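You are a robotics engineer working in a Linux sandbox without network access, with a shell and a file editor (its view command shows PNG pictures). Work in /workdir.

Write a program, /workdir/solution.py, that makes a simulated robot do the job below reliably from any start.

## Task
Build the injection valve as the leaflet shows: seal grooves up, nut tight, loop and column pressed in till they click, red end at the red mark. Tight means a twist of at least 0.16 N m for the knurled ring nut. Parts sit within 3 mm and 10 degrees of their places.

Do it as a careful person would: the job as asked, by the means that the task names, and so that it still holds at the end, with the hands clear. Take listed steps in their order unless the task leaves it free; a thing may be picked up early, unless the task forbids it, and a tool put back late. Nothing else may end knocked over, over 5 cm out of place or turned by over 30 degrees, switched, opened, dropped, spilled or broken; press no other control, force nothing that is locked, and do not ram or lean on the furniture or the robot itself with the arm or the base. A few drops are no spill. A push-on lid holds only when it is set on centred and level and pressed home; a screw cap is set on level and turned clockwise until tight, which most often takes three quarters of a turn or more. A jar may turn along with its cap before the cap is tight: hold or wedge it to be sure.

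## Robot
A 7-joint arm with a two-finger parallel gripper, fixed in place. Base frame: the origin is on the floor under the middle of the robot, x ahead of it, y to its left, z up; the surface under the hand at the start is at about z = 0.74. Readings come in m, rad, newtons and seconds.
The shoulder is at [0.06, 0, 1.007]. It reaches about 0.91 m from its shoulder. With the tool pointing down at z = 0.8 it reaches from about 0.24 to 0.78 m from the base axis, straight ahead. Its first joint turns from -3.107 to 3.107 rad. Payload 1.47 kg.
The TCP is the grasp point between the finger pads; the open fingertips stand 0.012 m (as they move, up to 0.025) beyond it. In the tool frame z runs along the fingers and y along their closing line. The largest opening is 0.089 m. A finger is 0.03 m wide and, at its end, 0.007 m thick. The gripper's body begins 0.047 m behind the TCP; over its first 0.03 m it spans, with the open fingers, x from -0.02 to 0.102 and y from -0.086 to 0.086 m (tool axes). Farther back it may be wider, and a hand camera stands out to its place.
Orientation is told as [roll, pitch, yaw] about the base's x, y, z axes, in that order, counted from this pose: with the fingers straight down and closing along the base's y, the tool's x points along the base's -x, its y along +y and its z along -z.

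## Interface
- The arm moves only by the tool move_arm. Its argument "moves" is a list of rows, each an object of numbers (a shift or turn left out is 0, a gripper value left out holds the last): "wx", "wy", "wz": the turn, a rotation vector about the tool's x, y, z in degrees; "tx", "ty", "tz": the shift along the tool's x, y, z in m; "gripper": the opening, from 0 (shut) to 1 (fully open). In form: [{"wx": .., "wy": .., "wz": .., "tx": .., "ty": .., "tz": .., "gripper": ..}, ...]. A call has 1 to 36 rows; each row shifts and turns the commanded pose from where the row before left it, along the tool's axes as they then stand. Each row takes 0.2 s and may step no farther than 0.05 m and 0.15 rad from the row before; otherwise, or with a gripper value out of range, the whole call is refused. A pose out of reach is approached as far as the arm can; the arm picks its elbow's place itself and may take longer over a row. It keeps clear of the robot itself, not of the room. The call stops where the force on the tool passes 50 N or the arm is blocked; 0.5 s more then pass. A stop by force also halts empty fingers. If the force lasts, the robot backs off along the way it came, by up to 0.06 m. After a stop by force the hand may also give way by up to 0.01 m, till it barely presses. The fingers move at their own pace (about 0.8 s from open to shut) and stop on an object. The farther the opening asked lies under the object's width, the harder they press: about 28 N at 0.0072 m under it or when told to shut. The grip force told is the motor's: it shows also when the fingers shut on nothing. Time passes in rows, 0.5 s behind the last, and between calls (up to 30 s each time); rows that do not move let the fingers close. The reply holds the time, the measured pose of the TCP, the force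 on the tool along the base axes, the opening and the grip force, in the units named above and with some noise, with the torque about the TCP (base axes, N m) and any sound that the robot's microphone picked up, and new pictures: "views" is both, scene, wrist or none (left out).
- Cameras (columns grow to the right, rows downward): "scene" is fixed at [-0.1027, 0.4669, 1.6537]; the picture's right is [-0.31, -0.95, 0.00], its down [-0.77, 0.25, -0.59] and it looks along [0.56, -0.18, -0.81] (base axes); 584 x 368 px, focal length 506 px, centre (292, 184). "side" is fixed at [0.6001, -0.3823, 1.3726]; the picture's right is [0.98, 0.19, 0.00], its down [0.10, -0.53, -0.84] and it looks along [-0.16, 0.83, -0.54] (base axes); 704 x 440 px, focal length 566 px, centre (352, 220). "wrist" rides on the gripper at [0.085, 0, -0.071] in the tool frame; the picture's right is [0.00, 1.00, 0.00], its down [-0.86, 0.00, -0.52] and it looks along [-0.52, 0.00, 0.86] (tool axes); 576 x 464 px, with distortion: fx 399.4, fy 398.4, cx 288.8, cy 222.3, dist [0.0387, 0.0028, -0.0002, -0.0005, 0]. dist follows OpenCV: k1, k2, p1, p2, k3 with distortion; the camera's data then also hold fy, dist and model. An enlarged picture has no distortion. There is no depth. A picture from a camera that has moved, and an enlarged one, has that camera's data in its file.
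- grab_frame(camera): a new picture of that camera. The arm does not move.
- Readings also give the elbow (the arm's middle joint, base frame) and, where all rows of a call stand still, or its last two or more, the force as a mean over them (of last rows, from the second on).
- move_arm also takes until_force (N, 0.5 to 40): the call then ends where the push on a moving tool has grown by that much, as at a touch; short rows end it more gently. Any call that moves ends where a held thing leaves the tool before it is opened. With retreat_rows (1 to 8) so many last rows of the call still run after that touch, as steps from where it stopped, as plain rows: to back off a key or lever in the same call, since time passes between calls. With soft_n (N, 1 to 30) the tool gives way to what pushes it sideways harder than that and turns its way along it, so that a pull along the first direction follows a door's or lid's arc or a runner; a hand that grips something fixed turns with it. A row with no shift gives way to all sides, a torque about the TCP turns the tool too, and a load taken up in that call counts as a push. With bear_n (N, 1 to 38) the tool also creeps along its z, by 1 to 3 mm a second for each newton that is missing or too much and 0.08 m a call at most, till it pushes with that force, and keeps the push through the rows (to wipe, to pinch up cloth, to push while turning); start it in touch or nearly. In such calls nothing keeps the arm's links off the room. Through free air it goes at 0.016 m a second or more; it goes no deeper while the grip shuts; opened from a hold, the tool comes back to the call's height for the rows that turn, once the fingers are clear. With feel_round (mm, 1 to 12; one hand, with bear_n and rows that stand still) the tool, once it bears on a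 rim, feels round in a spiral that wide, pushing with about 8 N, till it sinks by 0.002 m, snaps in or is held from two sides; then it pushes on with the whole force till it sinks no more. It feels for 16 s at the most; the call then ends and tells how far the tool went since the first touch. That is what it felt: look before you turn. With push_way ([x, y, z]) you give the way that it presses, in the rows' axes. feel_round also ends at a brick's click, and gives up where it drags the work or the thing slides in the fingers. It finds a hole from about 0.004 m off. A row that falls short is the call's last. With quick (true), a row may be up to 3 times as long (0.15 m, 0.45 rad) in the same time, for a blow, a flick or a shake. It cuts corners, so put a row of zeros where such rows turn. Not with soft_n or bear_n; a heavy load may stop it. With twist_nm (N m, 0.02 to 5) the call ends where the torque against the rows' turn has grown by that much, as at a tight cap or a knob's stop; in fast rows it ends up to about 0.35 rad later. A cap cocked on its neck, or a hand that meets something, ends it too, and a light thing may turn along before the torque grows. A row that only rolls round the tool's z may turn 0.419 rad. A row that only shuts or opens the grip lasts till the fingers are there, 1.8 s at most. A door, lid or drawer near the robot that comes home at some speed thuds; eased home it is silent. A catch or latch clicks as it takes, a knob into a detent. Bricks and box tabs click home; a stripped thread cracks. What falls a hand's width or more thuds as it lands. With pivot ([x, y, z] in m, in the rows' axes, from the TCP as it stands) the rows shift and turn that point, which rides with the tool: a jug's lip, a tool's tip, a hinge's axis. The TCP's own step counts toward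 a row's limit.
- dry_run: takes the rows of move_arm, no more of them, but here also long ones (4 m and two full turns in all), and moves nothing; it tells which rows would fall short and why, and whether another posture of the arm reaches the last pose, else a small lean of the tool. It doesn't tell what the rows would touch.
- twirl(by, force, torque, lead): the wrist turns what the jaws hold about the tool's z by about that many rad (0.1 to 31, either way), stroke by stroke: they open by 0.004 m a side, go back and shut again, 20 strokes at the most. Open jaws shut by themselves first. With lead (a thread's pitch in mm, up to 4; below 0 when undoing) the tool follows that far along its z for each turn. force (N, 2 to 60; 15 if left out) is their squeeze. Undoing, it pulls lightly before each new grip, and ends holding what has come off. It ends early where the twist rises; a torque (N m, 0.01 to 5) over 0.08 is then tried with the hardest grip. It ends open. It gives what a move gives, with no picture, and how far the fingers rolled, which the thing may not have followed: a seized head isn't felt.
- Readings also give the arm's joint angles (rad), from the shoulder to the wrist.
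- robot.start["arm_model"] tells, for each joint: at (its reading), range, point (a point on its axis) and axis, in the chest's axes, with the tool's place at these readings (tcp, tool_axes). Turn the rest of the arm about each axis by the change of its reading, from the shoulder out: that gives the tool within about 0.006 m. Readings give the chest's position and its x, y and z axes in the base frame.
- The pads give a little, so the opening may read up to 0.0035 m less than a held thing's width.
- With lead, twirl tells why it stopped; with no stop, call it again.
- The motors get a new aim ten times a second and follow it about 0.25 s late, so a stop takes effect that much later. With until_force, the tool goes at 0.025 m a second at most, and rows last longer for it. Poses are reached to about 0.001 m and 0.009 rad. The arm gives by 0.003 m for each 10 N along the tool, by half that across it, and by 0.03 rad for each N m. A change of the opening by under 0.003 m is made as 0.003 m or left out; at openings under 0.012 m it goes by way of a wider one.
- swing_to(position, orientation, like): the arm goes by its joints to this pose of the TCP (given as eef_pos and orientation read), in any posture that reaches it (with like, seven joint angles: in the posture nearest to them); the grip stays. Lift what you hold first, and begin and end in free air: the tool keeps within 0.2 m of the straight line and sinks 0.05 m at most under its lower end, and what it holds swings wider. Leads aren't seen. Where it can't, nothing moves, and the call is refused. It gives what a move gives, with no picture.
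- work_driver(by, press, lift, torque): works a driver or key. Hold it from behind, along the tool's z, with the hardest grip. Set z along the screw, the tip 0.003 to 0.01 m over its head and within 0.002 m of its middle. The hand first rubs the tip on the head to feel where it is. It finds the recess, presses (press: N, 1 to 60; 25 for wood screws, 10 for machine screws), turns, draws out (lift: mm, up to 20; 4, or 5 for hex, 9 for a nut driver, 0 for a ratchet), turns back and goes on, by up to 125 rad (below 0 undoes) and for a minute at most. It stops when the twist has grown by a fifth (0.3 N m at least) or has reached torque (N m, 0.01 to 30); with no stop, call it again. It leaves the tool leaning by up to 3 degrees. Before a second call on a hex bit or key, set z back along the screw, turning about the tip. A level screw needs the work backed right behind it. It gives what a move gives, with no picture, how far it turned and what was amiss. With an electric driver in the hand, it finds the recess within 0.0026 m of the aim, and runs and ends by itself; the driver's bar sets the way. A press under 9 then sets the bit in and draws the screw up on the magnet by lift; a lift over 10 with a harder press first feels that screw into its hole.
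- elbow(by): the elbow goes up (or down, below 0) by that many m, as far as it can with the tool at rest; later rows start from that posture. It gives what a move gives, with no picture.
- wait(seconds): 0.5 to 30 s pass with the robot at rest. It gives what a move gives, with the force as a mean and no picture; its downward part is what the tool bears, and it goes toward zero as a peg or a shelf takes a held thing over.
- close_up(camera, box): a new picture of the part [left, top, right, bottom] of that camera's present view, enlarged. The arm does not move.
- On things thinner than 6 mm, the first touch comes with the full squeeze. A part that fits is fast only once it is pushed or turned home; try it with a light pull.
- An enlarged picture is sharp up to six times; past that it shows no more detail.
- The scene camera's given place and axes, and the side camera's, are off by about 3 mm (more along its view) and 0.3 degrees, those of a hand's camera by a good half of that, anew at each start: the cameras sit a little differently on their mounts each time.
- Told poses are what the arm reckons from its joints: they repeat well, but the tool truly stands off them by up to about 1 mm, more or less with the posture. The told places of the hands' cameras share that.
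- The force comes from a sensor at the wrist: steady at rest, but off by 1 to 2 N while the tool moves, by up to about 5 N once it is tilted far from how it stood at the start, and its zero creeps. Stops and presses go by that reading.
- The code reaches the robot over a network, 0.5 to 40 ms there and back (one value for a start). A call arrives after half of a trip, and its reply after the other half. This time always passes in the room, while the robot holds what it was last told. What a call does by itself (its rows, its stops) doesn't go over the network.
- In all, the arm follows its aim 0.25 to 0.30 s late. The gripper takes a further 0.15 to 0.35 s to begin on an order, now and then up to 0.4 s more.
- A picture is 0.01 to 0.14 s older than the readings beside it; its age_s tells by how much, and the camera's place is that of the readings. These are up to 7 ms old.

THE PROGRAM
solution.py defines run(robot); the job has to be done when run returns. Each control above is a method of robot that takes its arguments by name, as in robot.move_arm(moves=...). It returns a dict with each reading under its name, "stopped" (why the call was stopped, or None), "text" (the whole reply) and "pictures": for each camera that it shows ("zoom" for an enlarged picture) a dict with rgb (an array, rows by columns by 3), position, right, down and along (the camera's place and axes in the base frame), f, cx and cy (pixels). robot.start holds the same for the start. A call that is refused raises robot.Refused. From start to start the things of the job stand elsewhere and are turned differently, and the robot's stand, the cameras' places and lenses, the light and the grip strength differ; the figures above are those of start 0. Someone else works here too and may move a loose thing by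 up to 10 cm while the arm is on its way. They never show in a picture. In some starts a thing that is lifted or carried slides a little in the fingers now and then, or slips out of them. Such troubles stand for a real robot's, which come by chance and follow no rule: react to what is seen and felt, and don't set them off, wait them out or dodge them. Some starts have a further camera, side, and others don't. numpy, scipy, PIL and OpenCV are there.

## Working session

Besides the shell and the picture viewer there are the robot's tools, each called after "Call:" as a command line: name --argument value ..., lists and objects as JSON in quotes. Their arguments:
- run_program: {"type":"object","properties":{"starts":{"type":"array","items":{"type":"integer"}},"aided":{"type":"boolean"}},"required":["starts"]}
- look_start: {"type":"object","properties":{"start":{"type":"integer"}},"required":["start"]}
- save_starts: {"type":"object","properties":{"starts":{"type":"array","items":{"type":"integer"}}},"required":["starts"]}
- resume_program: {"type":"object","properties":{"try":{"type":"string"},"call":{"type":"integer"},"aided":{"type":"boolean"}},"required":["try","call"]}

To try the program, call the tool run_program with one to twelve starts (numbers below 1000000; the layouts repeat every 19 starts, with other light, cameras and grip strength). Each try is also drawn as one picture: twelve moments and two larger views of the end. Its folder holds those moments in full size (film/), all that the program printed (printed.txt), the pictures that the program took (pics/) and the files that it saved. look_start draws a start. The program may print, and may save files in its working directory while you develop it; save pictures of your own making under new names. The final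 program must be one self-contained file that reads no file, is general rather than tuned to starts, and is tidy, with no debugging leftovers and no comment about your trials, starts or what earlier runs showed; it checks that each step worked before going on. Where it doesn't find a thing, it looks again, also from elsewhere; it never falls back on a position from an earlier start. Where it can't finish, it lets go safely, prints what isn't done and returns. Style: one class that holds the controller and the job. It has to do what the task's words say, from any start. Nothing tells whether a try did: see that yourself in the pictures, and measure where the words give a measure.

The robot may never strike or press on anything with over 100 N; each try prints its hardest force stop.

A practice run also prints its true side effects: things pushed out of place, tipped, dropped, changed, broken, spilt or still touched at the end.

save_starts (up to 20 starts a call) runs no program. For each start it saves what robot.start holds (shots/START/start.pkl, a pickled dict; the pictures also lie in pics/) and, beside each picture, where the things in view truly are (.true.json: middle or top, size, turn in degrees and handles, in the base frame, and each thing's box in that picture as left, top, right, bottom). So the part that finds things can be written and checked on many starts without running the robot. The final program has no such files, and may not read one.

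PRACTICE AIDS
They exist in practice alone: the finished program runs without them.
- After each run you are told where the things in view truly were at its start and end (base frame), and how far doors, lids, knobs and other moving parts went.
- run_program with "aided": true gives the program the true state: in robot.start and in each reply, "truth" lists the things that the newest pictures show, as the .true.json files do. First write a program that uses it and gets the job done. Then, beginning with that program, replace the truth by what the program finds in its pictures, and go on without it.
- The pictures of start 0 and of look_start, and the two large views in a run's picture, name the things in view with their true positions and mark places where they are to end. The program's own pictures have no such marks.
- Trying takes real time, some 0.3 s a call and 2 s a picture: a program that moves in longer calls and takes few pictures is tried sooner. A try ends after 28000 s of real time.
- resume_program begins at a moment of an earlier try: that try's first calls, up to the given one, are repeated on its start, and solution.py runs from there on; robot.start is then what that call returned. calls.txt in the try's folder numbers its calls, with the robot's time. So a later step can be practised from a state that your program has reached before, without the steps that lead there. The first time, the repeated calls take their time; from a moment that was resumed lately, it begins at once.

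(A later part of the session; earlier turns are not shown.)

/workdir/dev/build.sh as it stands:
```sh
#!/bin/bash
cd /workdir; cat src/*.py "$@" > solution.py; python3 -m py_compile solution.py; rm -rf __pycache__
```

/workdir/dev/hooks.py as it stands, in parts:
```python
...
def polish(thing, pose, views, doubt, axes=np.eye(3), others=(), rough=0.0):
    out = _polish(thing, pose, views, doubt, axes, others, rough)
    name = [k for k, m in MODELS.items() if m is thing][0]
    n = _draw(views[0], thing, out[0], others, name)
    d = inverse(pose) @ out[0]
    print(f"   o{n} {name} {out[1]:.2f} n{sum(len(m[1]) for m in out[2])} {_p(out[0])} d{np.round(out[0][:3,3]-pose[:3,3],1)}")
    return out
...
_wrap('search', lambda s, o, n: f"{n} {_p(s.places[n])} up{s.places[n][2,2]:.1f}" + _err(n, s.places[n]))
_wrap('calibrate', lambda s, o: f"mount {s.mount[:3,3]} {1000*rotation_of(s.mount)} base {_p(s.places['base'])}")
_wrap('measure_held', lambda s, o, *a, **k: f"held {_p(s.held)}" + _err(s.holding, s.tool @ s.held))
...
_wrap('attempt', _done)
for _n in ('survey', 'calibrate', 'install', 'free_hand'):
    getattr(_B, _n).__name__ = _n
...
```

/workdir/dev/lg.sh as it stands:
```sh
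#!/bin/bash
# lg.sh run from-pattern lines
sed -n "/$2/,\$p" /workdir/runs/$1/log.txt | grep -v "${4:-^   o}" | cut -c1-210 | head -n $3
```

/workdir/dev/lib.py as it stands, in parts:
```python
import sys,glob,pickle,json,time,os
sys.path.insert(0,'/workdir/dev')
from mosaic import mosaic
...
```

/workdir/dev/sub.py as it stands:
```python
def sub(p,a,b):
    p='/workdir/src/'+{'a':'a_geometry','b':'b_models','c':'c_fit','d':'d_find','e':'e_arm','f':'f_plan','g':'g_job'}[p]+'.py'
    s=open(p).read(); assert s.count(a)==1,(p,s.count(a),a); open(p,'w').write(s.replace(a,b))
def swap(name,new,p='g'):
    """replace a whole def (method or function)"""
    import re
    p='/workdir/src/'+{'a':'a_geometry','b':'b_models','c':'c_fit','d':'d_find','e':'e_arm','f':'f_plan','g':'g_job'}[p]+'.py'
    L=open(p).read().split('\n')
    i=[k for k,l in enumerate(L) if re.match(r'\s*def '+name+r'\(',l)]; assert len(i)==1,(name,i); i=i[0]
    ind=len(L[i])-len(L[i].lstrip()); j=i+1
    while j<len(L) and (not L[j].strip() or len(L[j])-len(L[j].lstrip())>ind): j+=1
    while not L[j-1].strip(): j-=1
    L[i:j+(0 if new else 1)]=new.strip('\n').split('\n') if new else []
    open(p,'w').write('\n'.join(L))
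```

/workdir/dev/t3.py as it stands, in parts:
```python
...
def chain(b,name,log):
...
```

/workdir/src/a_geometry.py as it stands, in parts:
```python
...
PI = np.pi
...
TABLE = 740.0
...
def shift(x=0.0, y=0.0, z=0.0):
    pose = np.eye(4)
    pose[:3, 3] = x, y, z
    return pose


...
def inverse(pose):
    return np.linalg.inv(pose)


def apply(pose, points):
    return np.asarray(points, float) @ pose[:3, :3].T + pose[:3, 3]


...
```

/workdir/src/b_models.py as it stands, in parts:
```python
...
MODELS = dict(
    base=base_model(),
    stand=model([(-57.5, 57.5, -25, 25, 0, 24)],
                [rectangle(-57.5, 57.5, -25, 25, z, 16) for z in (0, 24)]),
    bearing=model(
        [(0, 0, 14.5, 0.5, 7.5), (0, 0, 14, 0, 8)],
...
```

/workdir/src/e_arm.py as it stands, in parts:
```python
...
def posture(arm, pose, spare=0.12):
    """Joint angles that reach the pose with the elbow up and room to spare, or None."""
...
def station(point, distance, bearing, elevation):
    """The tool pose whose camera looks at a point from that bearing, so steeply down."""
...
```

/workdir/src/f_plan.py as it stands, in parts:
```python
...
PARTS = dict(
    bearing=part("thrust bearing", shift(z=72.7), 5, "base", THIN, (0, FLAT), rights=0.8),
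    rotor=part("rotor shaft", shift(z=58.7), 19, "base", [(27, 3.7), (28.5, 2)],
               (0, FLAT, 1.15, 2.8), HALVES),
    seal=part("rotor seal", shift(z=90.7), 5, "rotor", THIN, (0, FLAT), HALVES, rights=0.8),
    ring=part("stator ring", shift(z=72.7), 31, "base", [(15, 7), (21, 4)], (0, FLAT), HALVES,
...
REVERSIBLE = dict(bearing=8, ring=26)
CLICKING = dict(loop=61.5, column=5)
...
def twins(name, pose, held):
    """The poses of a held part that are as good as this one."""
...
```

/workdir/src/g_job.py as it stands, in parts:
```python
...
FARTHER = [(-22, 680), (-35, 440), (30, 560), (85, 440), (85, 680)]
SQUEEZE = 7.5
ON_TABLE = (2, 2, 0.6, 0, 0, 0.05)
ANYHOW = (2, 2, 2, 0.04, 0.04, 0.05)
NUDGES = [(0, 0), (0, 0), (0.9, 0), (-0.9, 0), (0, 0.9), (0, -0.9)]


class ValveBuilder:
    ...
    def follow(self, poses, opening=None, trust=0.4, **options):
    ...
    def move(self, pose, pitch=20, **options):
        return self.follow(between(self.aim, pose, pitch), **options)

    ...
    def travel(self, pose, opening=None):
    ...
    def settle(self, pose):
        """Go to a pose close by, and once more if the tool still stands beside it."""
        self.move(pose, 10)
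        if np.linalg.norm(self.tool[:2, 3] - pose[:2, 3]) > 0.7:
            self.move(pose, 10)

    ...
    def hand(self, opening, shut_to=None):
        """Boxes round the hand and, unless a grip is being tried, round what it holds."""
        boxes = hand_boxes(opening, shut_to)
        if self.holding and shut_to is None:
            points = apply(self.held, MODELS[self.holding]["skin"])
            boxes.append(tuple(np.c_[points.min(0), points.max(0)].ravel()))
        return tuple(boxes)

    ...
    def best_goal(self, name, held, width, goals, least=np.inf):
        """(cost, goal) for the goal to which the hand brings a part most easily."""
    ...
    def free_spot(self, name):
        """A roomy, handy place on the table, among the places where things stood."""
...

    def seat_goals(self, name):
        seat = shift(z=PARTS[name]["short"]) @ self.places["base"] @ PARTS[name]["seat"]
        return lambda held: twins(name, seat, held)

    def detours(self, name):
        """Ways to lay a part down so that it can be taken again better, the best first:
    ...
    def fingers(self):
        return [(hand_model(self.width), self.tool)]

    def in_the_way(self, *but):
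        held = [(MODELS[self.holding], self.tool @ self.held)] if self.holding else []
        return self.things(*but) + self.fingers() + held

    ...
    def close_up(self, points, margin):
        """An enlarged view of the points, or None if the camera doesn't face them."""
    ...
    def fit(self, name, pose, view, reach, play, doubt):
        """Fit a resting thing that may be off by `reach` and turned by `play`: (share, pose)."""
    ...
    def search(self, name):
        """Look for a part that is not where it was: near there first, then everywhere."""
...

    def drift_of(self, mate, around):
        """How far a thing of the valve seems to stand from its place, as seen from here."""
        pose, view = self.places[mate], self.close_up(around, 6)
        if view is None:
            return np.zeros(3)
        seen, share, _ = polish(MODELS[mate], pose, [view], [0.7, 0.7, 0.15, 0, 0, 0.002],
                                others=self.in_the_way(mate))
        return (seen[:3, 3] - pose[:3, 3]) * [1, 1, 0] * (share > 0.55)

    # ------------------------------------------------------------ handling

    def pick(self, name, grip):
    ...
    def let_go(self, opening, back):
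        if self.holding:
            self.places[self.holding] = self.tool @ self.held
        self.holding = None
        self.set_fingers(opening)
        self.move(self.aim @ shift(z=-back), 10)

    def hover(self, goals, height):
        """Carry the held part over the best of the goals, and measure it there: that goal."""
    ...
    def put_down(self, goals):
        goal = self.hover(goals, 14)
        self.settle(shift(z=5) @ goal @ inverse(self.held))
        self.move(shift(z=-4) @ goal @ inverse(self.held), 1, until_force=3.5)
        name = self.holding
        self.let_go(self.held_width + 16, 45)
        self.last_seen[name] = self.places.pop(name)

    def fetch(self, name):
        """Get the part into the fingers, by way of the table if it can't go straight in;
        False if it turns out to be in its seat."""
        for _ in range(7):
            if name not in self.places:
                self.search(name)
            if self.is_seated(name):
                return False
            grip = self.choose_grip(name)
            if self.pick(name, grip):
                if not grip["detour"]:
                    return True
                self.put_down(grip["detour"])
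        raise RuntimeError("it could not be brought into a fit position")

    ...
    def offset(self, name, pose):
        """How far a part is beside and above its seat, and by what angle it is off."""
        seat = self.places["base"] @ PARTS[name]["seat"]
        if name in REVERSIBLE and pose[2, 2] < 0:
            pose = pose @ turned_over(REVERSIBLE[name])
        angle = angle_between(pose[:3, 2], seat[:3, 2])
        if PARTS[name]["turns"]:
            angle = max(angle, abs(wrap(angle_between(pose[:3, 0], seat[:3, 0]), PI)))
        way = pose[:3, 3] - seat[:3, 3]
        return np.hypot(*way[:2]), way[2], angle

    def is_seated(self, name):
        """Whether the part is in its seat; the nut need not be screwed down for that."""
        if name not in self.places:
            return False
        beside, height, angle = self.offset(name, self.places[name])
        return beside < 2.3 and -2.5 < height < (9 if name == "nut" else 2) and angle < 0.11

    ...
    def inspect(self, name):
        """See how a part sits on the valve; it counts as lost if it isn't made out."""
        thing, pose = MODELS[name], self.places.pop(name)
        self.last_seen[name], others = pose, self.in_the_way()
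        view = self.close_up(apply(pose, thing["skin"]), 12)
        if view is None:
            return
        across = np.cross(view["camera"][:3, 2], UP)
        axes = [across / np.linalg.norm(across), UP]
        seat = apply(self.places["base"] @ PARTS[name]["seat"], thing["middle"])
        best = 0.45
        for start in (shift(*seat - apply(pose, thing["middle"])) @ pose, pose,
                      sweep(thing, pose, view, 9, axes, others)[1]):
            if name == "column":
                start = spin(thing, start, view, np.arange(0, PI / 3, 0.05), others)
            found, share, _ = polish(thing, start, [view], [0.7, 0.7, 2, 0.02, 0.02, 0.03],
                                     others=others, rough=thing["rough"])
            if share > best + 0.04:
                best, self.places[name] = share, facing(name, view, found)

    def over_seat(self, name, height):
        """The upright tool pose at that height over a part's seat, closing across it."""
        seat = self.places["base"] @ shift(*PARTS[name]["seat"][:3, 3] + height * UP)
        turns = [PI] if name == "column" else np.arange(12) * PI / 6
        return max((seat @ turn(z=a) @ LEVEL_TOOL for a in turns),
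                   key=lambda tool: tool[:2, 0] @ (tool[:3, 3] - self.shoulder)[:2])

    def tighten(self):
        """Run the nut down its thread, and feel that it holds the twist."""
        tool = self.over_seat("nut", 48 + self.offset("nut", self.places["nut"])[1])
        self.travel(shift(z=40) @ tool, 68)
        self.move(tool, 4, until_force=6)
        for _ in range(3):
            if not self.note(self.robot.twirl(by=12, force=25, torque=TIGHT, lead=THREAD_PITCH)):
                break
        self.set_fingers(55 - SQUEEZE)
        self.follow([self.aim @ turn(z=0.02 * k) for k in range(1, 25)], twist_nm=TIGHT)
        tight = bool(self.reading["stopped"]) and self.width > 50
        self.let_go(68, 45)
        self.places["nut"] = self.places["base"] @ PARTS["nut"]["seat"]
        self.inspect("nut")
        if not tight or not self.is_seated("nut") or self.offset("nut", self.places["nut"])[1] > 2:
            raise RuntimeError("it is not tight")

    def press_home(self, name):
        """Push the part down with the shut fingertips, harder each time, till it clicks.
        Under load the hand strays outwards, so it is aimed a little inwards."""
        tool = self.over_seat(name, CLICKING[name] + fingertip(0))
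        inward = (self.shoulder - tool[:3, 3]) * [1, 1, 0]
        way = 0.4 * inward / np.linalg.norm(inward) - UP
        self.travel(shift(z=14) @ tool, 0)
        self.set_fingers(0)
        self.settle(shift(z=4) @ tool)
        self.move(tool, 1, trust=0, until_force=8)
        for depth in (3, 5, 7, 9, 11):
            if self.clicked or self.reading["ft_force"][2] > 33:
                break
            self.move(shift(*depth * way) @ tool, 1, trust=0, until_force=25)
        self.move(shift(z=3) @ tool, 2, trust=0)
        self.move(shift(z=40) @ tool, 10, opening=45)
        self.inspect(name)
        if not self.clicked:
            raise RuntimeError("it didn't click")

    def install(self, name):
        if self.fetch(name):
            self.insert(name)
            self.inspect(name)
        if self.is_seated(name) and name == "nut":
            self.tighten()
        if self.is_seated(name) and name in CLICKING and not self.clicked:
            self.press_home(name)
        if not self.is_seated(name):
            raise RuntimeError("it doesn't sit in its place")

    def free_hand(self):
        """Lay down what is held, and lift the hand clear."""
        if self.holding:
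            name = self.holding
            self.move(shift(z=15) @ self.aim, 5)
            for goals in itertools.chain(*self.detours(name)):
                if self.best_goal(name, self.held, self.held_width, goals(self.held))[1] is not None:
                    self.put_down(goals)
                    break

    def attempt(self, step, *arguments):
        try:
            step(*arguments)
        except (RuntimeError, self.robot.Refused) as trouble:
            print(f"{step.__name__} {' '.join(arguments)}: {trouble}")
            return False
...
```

View /workdir/start0/pics/000_side.png

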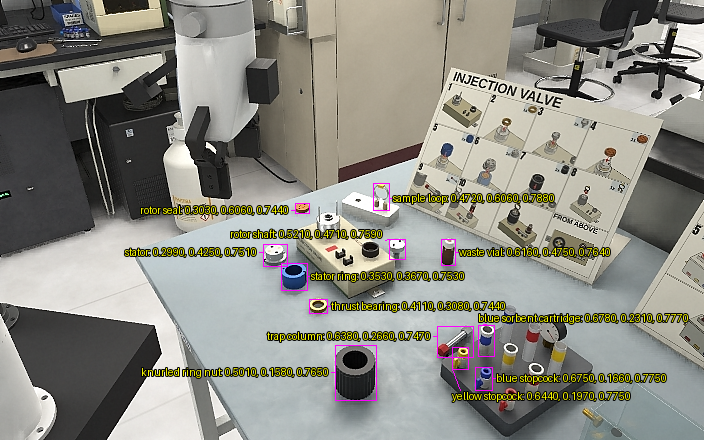

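```bash
cd /workdir && cat > /tmp/e1.py <<'EOF'
import sys; sys.path.insert(0,'/workdir/dev')
from sub import *
swap('drift_of', '''
    def drift_of(self, mate, around):
        """The motion that takes a thing of the valve from its seat to where it is seen."""
        seat, view = self.seat(mate), self.close_up(around, 6)
        if view is None:
            return np.eye(4)
        doubt = [0.7, 0.7, 0.15, 0, 0, 0.015 if mate in PARTS else 0.002]
        seen, share, _ = polish(MODELS[mate], seat, [view], doubt, others=self.in_the_way(mate))
        seen = shift(z=seat[2, 3] - seen[2, 3]) @ seen
        return seen @ inverse(seat) if share > 0.55 else np.eye(4)
''')
swap('seat_goals', '''
    def seat(self, name):
        return self.places["base"] @ PARTS[name]["seat"] if name in PARTS else self.places["base"]

    def seat_goals(self, name):
        return lambda held: twins(name, shift(z=PARTS[name]["short"]) @ self.seat(name), held)
''')
sub('g', '''        seat = self.places["base"] @ PARTS[name]["seat"]
        if name in REVERSIBLE''', '''        seat = self.seat(name)
        if name in REVERSIBLE''')
sub('g', 'apply(self.places["base"] @ PARTS[name]["seat"], thing["middle"])', 'apply(self.seat(name), thing["middle"])')
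sub('g', 'self.places["nut"] = self.places["base"] @ PARTS["nut"]["seat"]', 'self.places["nut"] = self.seat("nut")')
swap('insert', '''
    def lower(self, tool):
        """Feel down to the tool pose, circling lightly on whatever stops it: whether it arrived."""
        for tries_left in (2, 1, 0):
            self.move(shift(z=-2) @ tool, 0.8, trust=0, until_force=3)
            height = self.tool[2, 3] - tool[2, 3]
            if height < 2 or not tries_left:
                return height < 2
            self.follow([shift(*step) @ shift(z=height) @ tool for step in WIGGLE], trust=0)

    def insert(self, name):
        """Lower the held part into its seat and leave it there."""
        spec = PARTS[name]
        entry = spec["entry"] - spec["short"]
        for nudge in NUDGES:
            goal = self.hover(self.seat_goals(name), entry + 9)
            drift = self.drift_of(spec["mate"], apply(goal, MODELS[name]["skin"]))
            tool = shift(*nudge) @ drift @ goal @ inverse(self.held)
            self.settle(shift(z=entry + 2.5) @ tool)
            if self.lower(tool):
                self.let_go(self.held_width + 7, 40)
                return
            self.move(shift(z=entry + 9) @ tool, 6)
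        raise RuntimeError("it doesn't go in")
''')
sub('g', '''NUDGES = [(0, 0), (0, 0), (0.9, 0), (-0.9, 0), (0, 0.9), (0, -0.9)]
''', '''NUDGES = [(0, 0), (0, 0), (0.8, 0.8), (-0.8, -0.8)]
WIGGLE = [(*1.3 * min(k / 8, 1, (20 - k) / 4) * np.array([np.cos(k * PI / 4), np.sin(k * PI / 4)]),
           -min(k, 3.5)) for k in range(1, 21)]
''')
sub('g', "for depth in (3, 5, 7, 9, 11):", "for depth in (6, 11, 16, 21, 26, 30):")
sub('g', 'self.reading["ft_force"][2] > 33', 'self.reading["ft_force"][2] > 32')
swap('calibrate', '''
    def walk_round(self, point, stations):
        """Take the camera to each of the stations round a point that is within reach."""
        outward = np.arctan2(*(point - self.shoulder)[1::-1])
        for bearing, elevation in stations:
            pose = station(point, 240, outward + bearing, elevation)
            if posture(self.arm, pose) is not None:
                self.travel(pose)
                yield

    def calibrate(self):
        """Look at the base from several sides, to learn how the camera sits on the hand."""
        sights, base = [], self.places["base"]
        for _ in self.walk_round(apply(base, [45, 0, 60]), ALL_ROUND):
            view = self.close_up(apply(base, MODELS["base"]["edges"][:, :3]), 12)
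            found = self.fit("base", base, view, 10, 0, [2, 2, 2, 0, 0, 0.02])[1]
            _, share, matches = polish(MODELS["base"], found, [view], [1, 1, 1, 0.005, 0.005, 0.01],
                                       others=self.in_the_way("base"))
            if share > 0.5:
                sights.append(matches)
        if len(sights) < 2:
            raise RuntimeError("the valve's base was not made out")
        self.mount, self.places["base"] = calibrate(base, sights)
        for view in self.overhead:
            view["camera"] = view["told"] @ self.mount
''', 'g')
sub('g', '''SQUEEZE = 7.5
''', '''# Stations round the valve: bearing from straight outwards, and elevation.
ALL_ROUND = [(-2.1, 1.03), (-1, 1.35), (0, 1.03), (1, 1.35), (2.1, 1.03)]
SLANTING = [(0.9, 0.85), (-0.9, 0.85), (2.1, 0.95), (-2.1, 0.95)]
SQUEEZE = 7.5
''')
sub('g', '''    def over_seat(self''', '''    def confirm(self, name):
        """Whether a part is in its seat; while it doesn't seem to be, look from other sides."""
        self.inspect(name)
        if not self.is_seated(name):
            middle = apply(self.seat(name), MODELS[name]["middle"])
            for _ in itertools.islice(self.walk_round(middle, SLANTING), 2):
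                self.inspect(name)
                if self.is_seated(name):
                    break
        return self.is_seated(name)

    def over_seat(self''')
sub('g', '''        thing, pose = MODELS[name], self.places.pop(name)
        self.last_seen[name], others''', '''        thing, pose = MODELS[name], self.places.pop(name, self.last_seen[name])
        self.last_seen[name], others''')
sub('g', '''                self.search(name)
            if self.is_seated(name):
                return False
''', '''                self.search(name)
                if max(self.offset(name, self.places[name])[:2]) < 8:
                    found = self.places[name]
                    self.confirm(name)
                    self.places.setdefault(name, found)
            if self.is_seated(name):
                return False
''')
swap('install', '''
    def install(self, name):
        if self.holding or self.fetch(name):
            self.insert(name)
            self.confirm(name)
        if self.is_seated(name) and name == "nut":
            self.tighten()
        if self.is_seated(name) and name in CLICKING and not self.clicked:
            self.press_home(name)
        if not self.is_seated(name):
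            raise RuntimeError("it doesn't sit in its place")
''')
sub('g', '''        self.inspect("nut")
        if not tight or not self.is_seated("nut") or''', '''        if not self.confirm("nut") or not tight or''')
sub('g', '''        self.inspect(name)
        if not self.clicked:''', '''        self.confirm(name)
        if not self.clicked:''')
swap('free_hand', '''
    def free_hand(self):
        """Lay down what is held, if need be just as it hangs in the fingers."""
        if not self.holding:
            return
        name = self.holding
        self.move(shift(z=15) @ self.aim, 5)
        hanging = self.tool @ self.held
        hanging[:3, 3] = 0
        hanging[:3, 3] = *self.free_spot(name), TABLE - apply(hanging, MODELS[name]["skin"])[:, 2].min()
        for goals in itertools.chain(*self.detours(name), [lambda held: [hanging]]):
            if self.best_goal(name, self.held, self.held_width, goals(self.held))[1] is not None:
                self.put_down(goals)
                break
''')
EOF
python3 /tmp/e1.py && dev/build.sh dev/hooks.py && sed -i 's/^_wrap(.press_home/_wrap("drift_of", lambda s, o, m, *a: f"{m} {np.round((o @ s.seat(m))[:2,3]-s.seat(m)[:2,3],2)} yaw{np.degrees(rotation_of(o)[2]):.1f}")\n&/' dev/hooks.py && dev/build.sh dev/hooks.py
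```

```text
(no output)
```

```bash
cd /workdir && python3 - <<'EOF'
import sys; sys.path.insert(0,'/workdir/dev')
from sub import *
sub('g','self.places.pop(name, self.last_seen[name])','self.places.pop(name, self.last_seen.get(name))')
EOF
dev/build.sh dev/hooks.py
```

```text
(no output)
```

Call:
run_program --starts '[1,8,9,10,11,12]' --aided true

```text
start 1: the program ran to its end; ended at 444 s after 247 calls; force stops 0; side effects: none; picture: runs/022_start1/film.png
truly, at the start (base frame, m): thrust bearing middle [0.609, 0.049, 0.744], turned -115.0 degrees; rotor shaft middle [0.642, 0.1, 0.759], turned -6.0 degrees; rotor seal middle [0.537, 0.407, 0.744], turned 117.0 degrees; stator ring middle [0.7, 0.175, 0.753], turned 130.0 degrees; stator middle [0.776, 0.045, 0.751], turned -46.0 degrees; waste vial middle [0.689, 0.101, 0.764], turned 83.0 degrees; knurled ring nut middle [0.362, 0.104, 0.765], turned 93.0 degrees; sample loop middle [0.673, 0.267, 0.788], turned -88.0 degrees; trap column middle [0.397, 0.235, 0.747], turned 179.0 degrees
truly, at the end (base frame, m): thrust bearing middle [0.56, 0.305, 0.817], turned -85.0 degrees; rotor shaft middle [0.56, 0.305, 0.818], turned -90.0 degrees; rotor seal middle [0.561, 0.305, 0.835], turned 90.0 degrees; stator ring middle [0.56, 0.305, 0.826], turned 90.0 degrees; stator middle [0.56, 0.305, 0.85], turned -91.0 degrees; waste vial middle [0.585, 0.205, 0.809], turned 108.0 degrees; knurled ring nut middle [0.56, 0.305, 0.827], turned 114.0 degrees; sample loop middle [0.56, 0.305, 0.885], turned -90.0 degrees; trap column middle [0.534, 0.213, 0.797], turned -88.0 degrees; valve parts stand middle [0.672, 0.292, 0.752], turned -88.0 degrees; blue fraction tube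 middle [0.637, -0.066, 0.789], turned -90.0 degrees; blue sorbent cartridge middle [0.593, -0.066, 0.777], turned -90.0 degrees; yellow stopcock middle [0.544, -0.066, 0.775], turned -90.0 degrees; red fraction tube middle [0.637, -0.11, 0.789], turned -90.0 degrees; yellow sorbent cartridge middle [0.593, -0.11, 0.777], turned -90.0 degrees; blue stopcock middle [0.544, -0.11, 0.775], turned -90.0 degrees
The valve is built.

start 8: the program ran to its end; ended at 422 s after 232 calls; force stops 0; side effects: none; picture: runs/022_start8/film.png
truly, at the start (base frame, m): thrust bearing middle [0.688, 0.056, 0.744], turned -109.0 degrees; rotor shaft middle [0.59, 0.01, 0.759], turned 18.0 degrees; rotor seal middle [0.603, 0.317, 0.744], turned -166.0 degrees; stator ring middle [0.42, 0.24, 0.753], turned -139.0 degrees; stator middle [0.645, 0.216, 0.751], turned -101.0 degrees; waste vial middle [0.455, 0.039, 0.764], turned -64.0 degrees; knurled ring nut middle [0.446, -0.078, 0.765], turned -21.0 degrees; sample loop middle [0.741, 0.259, 0.788], turned -69.0 degrees; trap column middle [0.723, -0.006, 0.747], turned -147.0 degrees; valve parts stand middle [0.732, 0.282, 0.752], turned -69.0 degrees
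truly, at the end (base frame, m): thrust bearing middle [0.56, 0.205, 0.817], turned -79.0 degrees; rotor shaft middle [0.56, 0.205, 0.818], turned 90.0 degrees; rotor seal middle [0.56, 0.206, 0.835], turned -90.0 degrees; stator ring middle [0.56, 0.205, 0.826], turned -90.0 degrees; stator middle [0.56, 0.205, 0.85], turned -90.0 degrees; waste vial middle [0.585, 0.105, 0.809], turned -70.0 degrees; knurled ring nut middle [0.56, 0.205, 0.827], turned 27.0 degrees; sample loop middle [0.56, 0.205, 0.885], turned -90.0 degrees; trap column middle [0.534, 0.113, 0.797], turned -90.0 degrees; valve parts stand middle [0.732, 0.282, 0.752], turned -69.0 degrees; blue fraction tube middle [0.637, -0.166, 0.789], turned -90.0 degrees; blue sorbent cartridge middle [0.593, -0.166, 0.777], turned -90.0 degrees; yellow stopcock middle [0.544, -0.166, 0.775], turned -90.0 degrees; valve leaflet middle [0.928, 0.12, 0.873], turned -82.0 degrees; red fraction tube middle [0.637, -0.21, 0.789], turned -90.0 degrees; yellow sorbent cartridge middle [0.593, -0.21, 0.777], turned -90.0 degrees
install seal: it slipped out of the fingers | install column: it slipped out of the fingers | The valve is built.

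start 9: the program ran to its end; ended at 398 s after 210 calls; force stops 0; side effects: none; picture: runs/022_start9/film.png
truly, at the start (base frame, m): thrust bearing middle [0.4, 0.104, 0.744], turned -155.0 degrees; rotor shaft middle [0.652, 0.214, 0.759], turned -28.0 degrees; rotor seal middle [0.521, 0.326, 0.744], turned -56.0 degrees; stator ring middle [0.473, 0.206, 0.753], turned 46.0 degrees; stator middle [0.746, 0.05, 0.751], turned -102.0 degrees; waste vial middle [0.663, 0.115, 0.764], turned 134.0 degrees; knurled ring nut middle [0.382, -0.05, 0.765], turned -69.0 degrees; sample loop middle [0.738, 0.206, 0.788], turned -99.0 degrees; trap column middle [0.576, -0.07, 0.747], turned 126.0 degrees; yellow stopcock middle [0.544, -0.166, 0.775], turned -90.0 degrees; blue stopcock middle [0.544, -0.21, 0.775], turned -90.0 degrees; blue sorbent cartridge middle [0.593, -0.166, 0.777], turned -90.0 degrees; yellow sorbent cartridge middle [0.593, -0.21, 0.777], turned -90.0 degrees; red stopcock middle [0.544, -0.254, 0.775], turned -90.0 degrees; blue fraction tube middle [0.637, -0.166, 0.789], turned -90.0 degrees; red fraction tube middle [0.637, -0.21, 0.789], turned -90.0 degrees
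truly, at the end (base frame, m): thrust bearing middle [0.56, 0.205, 0.817], turned -139.0 degrees; rotor shaft middle [0.56, 0.205, 0.818], turned -90.0 degrees; rotor seal middle [0.56, 0.205, 0.835], turned -90.0 degrees; stator ring middle [0.56, 0.205, 0.826], turned -90.0 degrees; stator middle [0.56, 0.205, 0.85], turned -91.0 degrees; waste vial middle [0.585, 0.105, 0.809], turned 120.0 degrees; knurled ring nut middle [0.56, 0.205, 0.827], turned -18.0 degrees; sample loop middle [0.56, 0.205, 0.885], turned -90.0 degrees; trap column middle [0.534, 0.113, 0.797], turned -90.0 degrees; valve parts stand middle [0.742, 0.23, 0.752], turned -99.0 degrees; blue fraction tube middle [0.637, -0.166, 0.789], turned -90.0 degrees; blue sorbent cartridge middle [0.593, -0.166, 0.777], turned -90.0 degrees; yellow stopcock middle [0.544, -0.166, 0.775], turned -90.0 degrees; red fraction tube middle [0.637, -0.21, 0.789], turned -90.0 degrees; yellow sorbent cartridge middle [0.593, -0.21, 0.777], turned -90.0 degrees; blue stopcock middle [0.544, -0.21, 0.775], turned -90.0 degrees
The valve is built.

start 10: the program ran to its end; ended at 444 s after 229 calls; force stops 0; side effects: none; picture: runs/022_start10/film.png
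truly, at the start (base frame, m): thrust bearing middle [0.603, -0.061, 0.744], turned -65.0 degrees; rotor shaft middle [0.738, 0.115, 0.759], turned -162.0 degrees; rotor seal middle [0.413, 0.239, 0.744], turned 150.0 degrees; stator ring middle [0.815, 0.321, 0.753], turned -18.0 degrees; stator middle [0.683, -0.153, 0.751], turned -88.0 degrees; waste vial middle [0.686, 0.161, 0.764], turned 25.0 degrees; knurled ring nut middle [0.48, -0.143, 0.765], turned 95.0 degrees; sample loop middle [0.638, 0.243, 0.788], turned -111.0 degrees; trap column middle [0.485, -0.02, 0.747], turned 112.0 degrees; blue stopcock middle [0.544, -0.26, 0.775], turned -90.0 degrees; red stopcock middle [0.544, -0.304, 0.775], turned -90.0 degrees; yellow stopcock middle [0.544, -0.216, 0.775], turned -90.0 degrees; yellow sorbent cartridge middle [0.593, -0.26, 0.777], turned -90.0 degrees; red sorbent cartridge middle [0.593, -0.304, 0.777], turned -90.0 degrees; blue sorbent cartridge middle [0.593, -0.216, 0.777], turned -90.0 degrees; red fraction tube middle [0.637, -0.26, 0.789], turned -90.0 degrees
truly, at the end (base frame, m): thrust bearing middle [0.56, 0.155, 0.817], turned -72.0 degrees; rotor shaft middle [0.56, 0.155, 0.818], turned -89.0 degrees; rotor seal middle [0.561, 0.155, 0.835], turned 91.0 degrees; stator ring middle [0.56, 0.155, 0.826], turned -90.0 degrees; stator middle [0.56, 0.155, 0.85], turned -90.0 degrees; waste vial middle [0.585, 0.055, 0.809], turned 5.0 degrees; knurled ring nut middle [0.56, 0.155, 0.827], turned 133.0 degrees; sample loop middle [0.56, 0.155, 0.885], turned -90.0 degrees; trap column middle [0.534, 0.063, 0.797], turned -90.0 degrees; valve parts stand middle [0.647, 0.266, 0.752], turned -111.0 degrees; blue fraction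 tube middle [0.637, -0.216, 0.789], turned -90.0 degrees; blue sorbent cartridge middle [0.593, -0.216, 0.777], turned -90.0 degrees; yellow stopcock middle [0.544, -0.216, 0.775], turned -90.0 degrees; valve leaflet middle [0.913, 0.056, 0.873], turned -92.0 degrees; red fraction tube middle [0.637, -0.26, 0.789], turned -90.0 degrees; yellow sorbent cartridge middle [0.593, -0.26, 0.777], turned -90.0 degrees
The valve is built.

start 11: the program ran to its end; ended at 515 s after 281 calls; force stops 0; side effects: none; picture: runs/022_start11/film.png
truly, at the start (base frame, m): thrust bearing middle [0.451, 0.272, 0.744], turned 88.0 degrees; rotor shaft middle [0.725, 0.309, 0.759], turned 16.0 degrees; rotor seal middle [0.372, 0.049, 0.744], turned 25.0 degrees; stator ring middle [0.357, 0.179, 0.753], turned 11.0 degrees; stator middle [0.547, 0.055, 0.751], turned -45.0 degrees; waste vial middle [0.538, 0.388, 0.764], turned -63.0 degrees; knurled ring nut middle [0.74, 0.053, 0.765], turned 31.0 degrees; sample loop middle [0.386, 0.248, 0.788], turned -3.0 degrees; trap column middle [0.606, 0.292, 0.747], turned 82.0 degrees; valve parts stand middle [0.362, 0.25, 0.752], turned -3.0 degrees
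truly, at the end (base frame, m): thrust bearing middle [0.495, 0.16, 0.817], turned 110.0 degrees; rotor shaft middle [0.495, 0.16, 0.818], turned 0.0 degrees; rotor seal middle [0.495, 0.16, 0.835], turned 0.0 degrees; stator ring middle [0.495, 0.16, 0.826], turned 0.0 degrees; stator middle [0.495, 0.161, 0.85], turned 0.0 degrees; waste vial middle [0.595, 0.184, 0.809], turned -77.0 degrees; knurled ring nut middle [0.495, 0.16, 0.827], turned 67.0 degrees; sample loop middle [0.495, 0.161, 0.885], turned 0.0 degrees; trap column middle [0.587, 0.134, 0.797], turned 0.0 degrees; valve parts stand middle [0.362, 0.25, 0.752], turned -3.0 degrees; blue fraction tube middle [0.866, 0.237, 0.789], turned 0.0 degrees; blue sorbent cartridge middle [0.866, 0.193, 0.777], turned 0.0 degrees; yellow stopcock middle [0.866, 0.145, 0.775], turned 0.0 degrees; red fraction tube middle [0.91, 0.237, 0.789], turned 0.0 degrees; yellow sorbent cartridge middle [0.91, 0.193, 0.777], turned 0.0 degrees; vacuum gauge middle [0.91, 0.281, 0.788], turned 0.0 degrees
install seal: it slipped out of the fingers | install seal: it sits badly in the fingers | install stator: it slipped out of the fingers | The valve is built.

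start 12: the program ran to its end; ended at 386 s after 221 calls; force stops 0; side effects: none; picture: runs/022_start12/film.png
truly, at the start (base frame, m): thrust bearing middle [0.515, 0.385, 0.744], turned -7.0 degrees; rotor shaft middle [0.665, 0.329, 0.759], turned 67.0 degrees; rotor seal middle [0.413, 0.464, 0.744], turned -67.0 degrees; stator ring middle [0.643, 0.21, 0.753], turned -17.0 degrees; stator middle [0.718, 0.166, 0.751], turned 80.0 degrees; waste vial middle [0.481, 0.126, 0.764], turned -169.0 degrees; knurled ring nut middle [0.515, 0.024, 0.765], turned -91.0 degrees; sample loop middle [0.635, 0.412, 0.788], turned -115.0 degrees; trap column middle [0.654, 0.092, 0.747], turned -112.0 degrees
truly, at the end (base frame, m): thrust bearing middle [0.56, 0.305, 0.817], turned -38.0 degrees; rotor shaft middle [0.56, 0.305, 0.818], turned 90.0 degrees; rotor seal middle [0.56, 0.306, 0.835], turned -91.0 degrees; stator ring middle [0.56, 0.305, 0.826], turned -90.0 degrees; stator middle [0.56, 0.305, 0.85], turned 90.0 degrees; waste vial middle [0.584, 0.205, 0.809], turned -156.0 degrees; knurled ring nut middle [0.56, 0.305, 0.826], turned -46.0 degrees; sample loop middle [0.56, 0.305, 0.885], turned -91.0 degrees; trap column middle [0.534, 0.213, 0.797], turned -90.0 degrees; valve parts stand middle [0.645, 0.434, 0.752], turned -115.0 degrees; blue fraction tube middle [0.637, -0.066, 0.789], turned -90.0 degrees; blue sorbent cartridge middle [0.593, -0.066, 0.777], turned -90.0 degrees; yellow stopcock middle [0.544, -0.066, 0.775], turned -90.0 degrees; red fraction tube middle [0.637, -0.11, 0.789], turned -90.0 degrees; yellow sorbent cartridge middle [0.593, -0.11, 0.777], turned -90.0 degrees; valve leaflet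 middle [0.931, 0.143, 0.873], turned -101.0 degrees
The valve is built.
```

```bash
cd /workdir && dev/lg.sh 022_start1 '=== (.nut' 110 | sed 's/ T\[[^]]*\]//' | cut -c1-170
```

```text
[333 cpu2] attempt === ('nut',) True
[333] choose_grip loop direct tilt 0>-0 open 43 held [ 0. -0. 59.] y90.0 t0.0
[344]  F[ 0.2 -0.7 -0.2] w33.9 part [ 37.6 113.   27.3] y1.8 t0.1 :: 
[346]  F[ 0.1 -0.3  0.1] w33.9 part [  0.5  -0.4 129.6] y0.3 t0.1 :: 
[346] measure_held held [-0.4  0.4 59.6] y89.9 t0.8 ERR[ 0.4 -1.2 -1.1] true y-90.0 t1
[346] drift_of stator [-0.74 -0.16] yaw0.1
[348]  F[ 0.3 -0.4  0.1] w33.9 part [ -0.2  -0.8 122.6] y0.1 t0.2 :: 
[350]  F[-0.1 -0.6  0.2] w33.9 part [  0.2  -0.8 119. ] y-0.1 t0.2 :: stopped in row 8: FORCE
[354]  F[ 0.1 -1.7 -0.1] w33.9 part [ -0.1   0.2 115.4] y-0.1 t0.3 :: 
[356]  F[ 0.5 -1.   0.5] w33.9 part [ -0.1   0.2 114.8] y-0.1 t0.2 :: stopped in row 5: FORCE
[358] inspect loop [0.46 1.41 0.01] ERR[ 0.  -1.6 -0.2] true y-90.0 t0
[361]  F[ 0.4 -0.7  0. ] w0.0 tool [560.6 303.8 952.8] y29.6 t0.3 :: 
[362]  F[ 0.4 -0.6 -0.3] w0.0 tool [560.6 303.9 953. ] y29.5 t0.3 :: 
[362]  F[ 0.5 -0.8  0.3] w0.0 tool [561.1 304.  944.3] y29.5 t0.3 :: 
[364]  F[-0.3 -0.9  3.1] w0.0 tool [561.4 304.2 940.9] y29.7 t0.1 :: 
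[366]  F[ 0.5 -0.8 10.6] w0.0 tool [560.8 304.1 940.8] y29.7 t0.5 :: 
[368]  F[ 0.4 -0.5 14.9] w0.0 tool [560.8 303.4 940.6] y29.7 t0.8 :: 
[370]  F[ 1.9 -0.2 18.9] w0.0 tool [560.3 303.4 939.9] y29.7 t1.2 :: heard: snap
[372]  F[ 0.5 -0.5  0. ] w0.0 tool [562.  303.9 941.6] y29.7 t0.2 :: 
[374] inspect loop [ 0.15 -0.08  0.  ] ERR[ 1.1 -0.7 -0.7] true y-90.0 t0
[374] press_home True F[ 0.3 -0.4  0.1] w44.4 tool [562.3 304.4 979.3] y29.7 t0.1
[374 cpu1] attempt === ('loop',) True
[374] choose_grip column direct tilt 8>8 open 25 held [28.7 -0.  25.6] y90.0 t81.9
[383]  F[ 0.4 -0.4 -0.6] w14.7 part [  71.5 -162.2   17.5] y-1.0 t88.7 :: 
[387]  F[ 0.4 -0.1 -0.5] w14.7 part [ 91.9 -25.3  72.8] y90.1 t89.9 :: 
[387] measure_held held [28.8 -0.2 26.6] y93.0 t81.8 ERR[-0.9  0.3  0.7] true y-92.0 t14
[389]  F[ 0.6 -0.5 -0.2] w14.7 part [ 92.4 -25.9  72.3] y90.1 t90.0 :: 
[389] measure_held held [28.8 -0.2 26.6] y93.2 t81.8 ERR[-1.4 -0.2  1.2] true y-92.0 t15
[389] drift_of base [ 0.43 -0.52] yaw-0.0
[390]  F[ 0.3 -0.4 -0.7] w14.7 part [ 91.9 -26.3  66.7] y90.1 t89.9 :: 
[390]  F[ 0.5 -0.5 -0.5] w14.7 part [ 92.2 -26.3  66.4] y90.0 t89.9 :: 
[393]  F[-0.2 -0.5 -0.6] w14.7 part [ 92.4 -26.6  60. ] y90.0 t89.9 :: stopped in row 8: FORCE
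[395] inspect column [0.36 0.14 0.03] ERR[ 0.6 -0.1 -0.3] true y-88.0 t15
[402]  F[ 0.4 -0.6 -0.2] w0.0 tool [534.9 212.5 839.9] y-90.7 t0.3 :: 
[403]  F[ 0.4 -0.7 -0.1] w0.0 tool [534.9 212.5 840. ] y-90.6 t0.3 :: 
[404]  F[ 0.4 -0.4  0. ] w0.0 tool [535.2 212.3 830.4] y-90.6 t0.3 :: 
[404]  F[ 0.3 -0.5  0.1] w0.0 tool [535.1 212.3 830.4] y-90.1 t0.3 :: 
[406]  F[ 0.6 -0.6  0. ] w0.0 tool [534.  213.  826.3] y-90.1 t0.3 :: 
[408]  F[-0.7 -1.3 10.1] w0.0 tool [534.2 212.7 825.6] y-90.1 t0.5 :: 
[410]  F[ 0.   0.  15.7] w0.0 tool [534.1 212.7 825.5] y-90.1 t0.8 :: 
[411]  F[-0.7 -0.3 23.5] w0.0 tool [533.9 212.6 825.4] y-90.1 t1.1 :: heard: snap
[414]  F[ 0.4 -0.7  0. ] w0.0 tool [533.9 212.5 828.7] y-90.6 t0.1 :: 
[415] inspect column [0.38 0.51 0.03] ERR[ 0.7 -1.1  0.1] true y-88.0 t15
[415] press_home True F[ 0.5 -0.6  0. ] w44.8 tool [534.3 212.8 866.2] y-90.5 t0.0
[415 cpu2] attempt === ('column',) True
[415] choose_grip vial direct tilt 0>0 open 32 held [ 0.  0. 43.] y-75.0 t0.0
[430]  F[ 0.4 -0.4  0.1] w21.7 part [203.2 128.9   9.5] y169.9 t0.1 :: 
[432]  F[ 0.1 -0.5 -0.1] w21.7 part [99.2 23.9 67.1] y-164.9 t0.4 :: 
[432] measure_held held [-1.   1.1 43.1] y-75.0 t0.3 ERR[ 0.3 -1.7 -0.8] true y108.0 t0
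[432] drift_of base [ 0.01 -0.12] yaw-0.0
[433]  F[ 0.5 -0.1  0. ] w21.7 part [100.9  24.8  60.7] y-164.9 t0.3 :: 
[434]  F[ 0.5 -0.4 -0.1] w21.7 part [100.9  24.6  60.7] y-164.9 t0.3 :: 
[439]  F[ 0.5 -0.3  0.6] w21.7 part [100.1  24.2  44.9] y-165.0 t0.3 :: stopped in row 22: FORCE
[442] inspect vial [1.21 0.13 0.01] ERR[ 0.4 -1.   0. ] true y108.0 t0
[442 cpu2] attempt === ('vial',) True
The valve is built.
```

View /workdir/runs/022_start11/film.png

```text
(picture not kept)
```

```bash
cd /workdir && for s in 1 8 9 10 11 12; do grep -h "choose_grip column\|inspect column\|snap" runs/022_start$s/log.txt | sed 's/ T\[[^]]*\]//' | cut -c1-140; echo; done; dev/lg.sh 022_start11 '=== (.rotor' 45 | sed 's/ T\[[^]]*\]//' | cut -c1-170
```

```text
[370]  F[ 1.9 -0.2 18.9] w0.0 tool [560.3 303.4 939.9] y29.7 t1.2 :: heard: snap
[374] choose_grip column direct tilt 8>8 open 25 held [28.7 -0.  25.6] y90.0 t81.9
[395] inspect column [0.36 0.14 0.03] ERR[ 0.6 -0.1 -0.3] true y-88.0 t15
[411]  F[-0.7 -0.3 23.5] w0.0 tool [533.9 212.6 825.4] y-90.1 t1.1 :: heard: snap
[415] inspect column [0.38 0.51 0.03] ERR[ 0.7 -1.1  0.1] true y-88.0 t15

[334]  F[ 1.8  1.7 15.4] w0.0 tool [560.7 204.8 939.5] y30.1 t0.7 :: heard: snap
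[338] choose_grip column direct tilt -0>-0 open 25 held [38.  -0.  21.3] y90.0 t89.6
[355] choose_grip column direct tilt 0>-0 open 25 held [38.   0.  21.3] y90.0 t89.7
[376] inspect column [0.81 0.45 0.  ] ERR[1.3 0.4 0.4] true y-90.0 t15
[391]  F[-2.5 -0.8 24.1] w0.0 tool [534.6 112.8 825.1] y-90.0 t1.0 :: heard: snap
[395] inspect column [ 0.38 -0.11  0.  ] ERR[ 0.7 -0.5 -0.2] true y-90.0 t15

[323]  F[ 0.4  1.6 21.1] w0.0 tool [560.3 204.2 939.8] y30.0 t1.2 :: heard: snap
[327] choose_grip column direct tilt -8>-7 open 25 held [-28.8   0.   25.1] y-89.9 t82.9
[352] inspect column [ 0.47 -0.02  0.  ] ERR[-0.1 -0.3 -0.1] true y-90.0 t4
[363]  F[-1.   0.6 22.7] w0.0 tool [534.7 112.7 825.5] y-90.0 t0.9 :: heard: snap
[368] inspect column [ 0.59 -0.65  0.  ] ERR[-0.2 -0.5 -0.7] true y-90.0 t2

[347]  F[-1.  -1.2 22.8] w0.0 tool [559.7 154.9 939.7] y30.0 t1.2 :: heard: snap
[351] choose_grip column direct tilt -0>1 open 20 held [ 0.   0.  21.3] y90.0 t89.2
[395] inspect column [ 1.12 -1.48  0.01] ERR[ 0.7  0.2 -1.6] true y-90.0 t15
[410]  F[-3.  -2.  24.6] w0.0 tool [534.7  63.3 825.3] y-90.0 t1.3 :: heard: snap
[414] inspect column [0.22 0.07 0.  ] ERR[ 0.4  0.1 -0.1] true y-90.0 t15

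[452]  F[ 1.  -0.2 16.3] w0.0 tool [494.5 161.1 940.1] y30.3 t0.7 :: heard: snap
[456] choose_grip column direct tilt -0>0 open 25 held [-38.    0.   21.4] y-90.0 t89.8
[476] inspect column [0.54 0.83 0.  ] ERR[0.5 1.2 0.7] true y0.0 t13
[487]  F[-0.7  0.  21. ] w0.0 tool [586.8 135.3 825.5] y0.2 t0.7 :: heard: snap
[491] inspect column [ 0.34 -0.1   0.  ] ERR[ 0.2  1.6 -0.3] true y0.0 t15

[317]  F[ 1.9  0.3 18.9] w0.0 tool [559.9 303.9 939.7] y29.7 t1.3 :: heard: snap
[321] choose_grip column direct tilt 0>-0 open 25 held [38.  -0.  21.3] y90.0 t89.6
[341] inspect column [ 0.53 -0.07  0.01] ERR[ 0.6 -1.  -0.3] true y-90.0 t15
[356]  F[-2.5 -1.5 22.5] w0.0 tool [533.7 211.5 825.3] y-90.0 t1.0 :: heard: snap
[360] inspect column [ 0.47 -0.2   0.01] ERR[ 0.2 -1.5 -0.4] true y-90.0 t15

[94 cpu3] attempt === ('rotor',) True
[94 cpu2] choose_grip seal direct tilt -0>-0 open 39 held [ 0.  -0.  28.7] y-60.0 t0.0
[107]  F[ 0.   0.  -0.5] w28.8 part [-123.5 -110.8   10. ] y24.6 t0.0 :: 
install seal: it slipped out of the fingers
[109 cpu2] attempt === ('seal',) False
[114] search seal [416.8  91.8 748.1] y83.5 t0.0 up-1.0 ERR[-0.2  0.8  0.1] true y-97.0 t180
[114 cpu22] choose_grip seal DETOUR [493.1 279.7 755.2] y-70.3 t84.3 tilt 64>-20 open 39 held [-10.2   0.   21.8] y52.8 t64.0
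[147]  F[-0.4 -0.6 -0.6] w28.8 part [-77.6 -68.   18.4] y83.1 t0.0 :: 
[153]  F[-0.3 -0.2 -0.3] w28.8 part [ -1.  118.2  28. ] y-70.4 t84.4 :: 
[153] measure_held held [-10.3  -0.6  20.3] y52.0 t63.9 ERR[-0.7  1.2 -0.4] true y110.0 t96
[154]  F[-0.4 -0.4  0. ] w28.8 part [ -1.1 118.7  20.3] y-70.3 t84.2 :: 
[156]  F[ 0.  -0.1  0.5] w28.8 part [ -0.8 118.6  14.7] y-70.5 t84.3 :: stopped in row 8: FORCE
[159] put_down put down
[167 cpu1] search seal [494.8 278.8 754.5] y-79.4 t89.7 up0.0 ERR[-1.2  1.1 -0.5] true y100.0 t90
[167 cpu2] choose_grip seal DETOUR [493.1 279.7 745.6] y5.4 t22.9 tilt 24>-43 open 39 held [ 9.5  0.  25.2] y49.3 t65.7
[173 cpu2] choose_grip seal DETOUR [493.1 279.7 745.6] y61.6 t22.9 tilt 24>-43 open 39 held [ 9.5 -0.  25.2] y-50.9 t65.8
[183]  F[-0.1  0.1 -0.4] w28.8 part [  0.7 117.3  24. ] y99.3 t89.8 :: 
install seal: it sits badly in the fingers
[183 cpu28] attempt === ('seal',) False
[184]  F[ 0.   0.2 -0.4] w28.8 part [  0.9 117.   39.1] y99.3 t89.8 :: 
[186]  F[-0.2  0.1 -0.2] w28.8 part [ -0.9 119.2  23.8] y68.8 t45.8 :: 
[186] measure_held held [ 9.1 -0.3 24.6] y-51.7 t66.0 ERR[0.1 1.1 0. ] true y68.0 t46
[188]  F[-0.2 -0.3 -0.3] w28.8 part [ -1.2 118.4  15.5] y69.0 t45.7 :: 
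[190]  F[ 0.  -0.2  0.2] w28.8 part [ -1.4 118.6  10.2] y69.0 t45.7 :: stopped in row 8: FORCE
[192] put_down put down
[198] search seal [494.5 282.8 740.1] y61.6 t0.0 up1.0 ERR[-0.5  0.8  0.1] true y61.0 t0
[198 cpu2] choose_grip seal direct tilt 0>-0 open 39 held [ 0.   0.  28.7] y-60.0 t0.0
[210]  F[-0.1  0.  -0.2] w28.8 part [  1.  122.    9.5] y61.4 t0.0 :: 
[214]  F[-0.2 -0.2 -0.3] w28.8 part [ -0.5   0.8 105.6] y0.2 t0.1 :: 
[214] measure_held held [-1.1 -1.  30. ] y-59.9 t0.7 ERR[-0.1  0.8  0.4] true y0.0 t0
[214] drift_of rotor [0.71 0.38] yaw0.1
[215]  F[ 0.   0.  -0.3] w28.8 part [ 1.1 -0.1 98.3] y-0.0 t0.2 :: 
[218]  F[-0.2 -0.2  0.3] w28.8 part [ 0.9 -0.2 91.3] y-0.0 t0.2 :: stopped in row 12: FORCE
[221] inspect seal [ 0.42 -0.12  0.01] ERR[ 0.2  1.2 -0.3] true y0.0 t0
[221 cpu3] attempt === ('seal',) True
[221] choose_grip ring direct tilt -0>-0 open 53 held [ 0.  -0.  31.6] y45.0 t0.0
[232]  F[ 0.  -0.2 -0.8] w42.8 part [-138.2   19.8   10.1] y11.0 t0.1 :: 
[235]  F[ 0.  -0.3 -1. ] w42.8 part [  0.1  -0.1 112.5] y-0.1 t0.0 :: 
[235] measure_held held [-0.6 -0.2 31.5] y45.1 t0.1 ERR[-0.4  0.9 -0.3] true y0.0 t0
[235] drift_of base [-0.18  0.03] yaw-0.0
[236]  F[-0.1 -0.2 -0.5] w42.8 part [  0.3   0.4 107.3] y0.3 t0.4 :: 
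[244]  F[-0.1  0.  -0.6] w42.8 part [ 0.1  0.5 78.2] y0.3 t0.3 :: 
[246]  F[-0.1 -0.1  0.1] w42.8 part [ 0.   0.5 73. ] y0.3 t0.3 :: stopped in row 9: FORCE
[248] inspect ring [ 0.18 -0.12  0.01] ERR[-0.2  1.4 -0.3] true y0.0 t0
[248 cpu1] attempt === ('ring',) True
```

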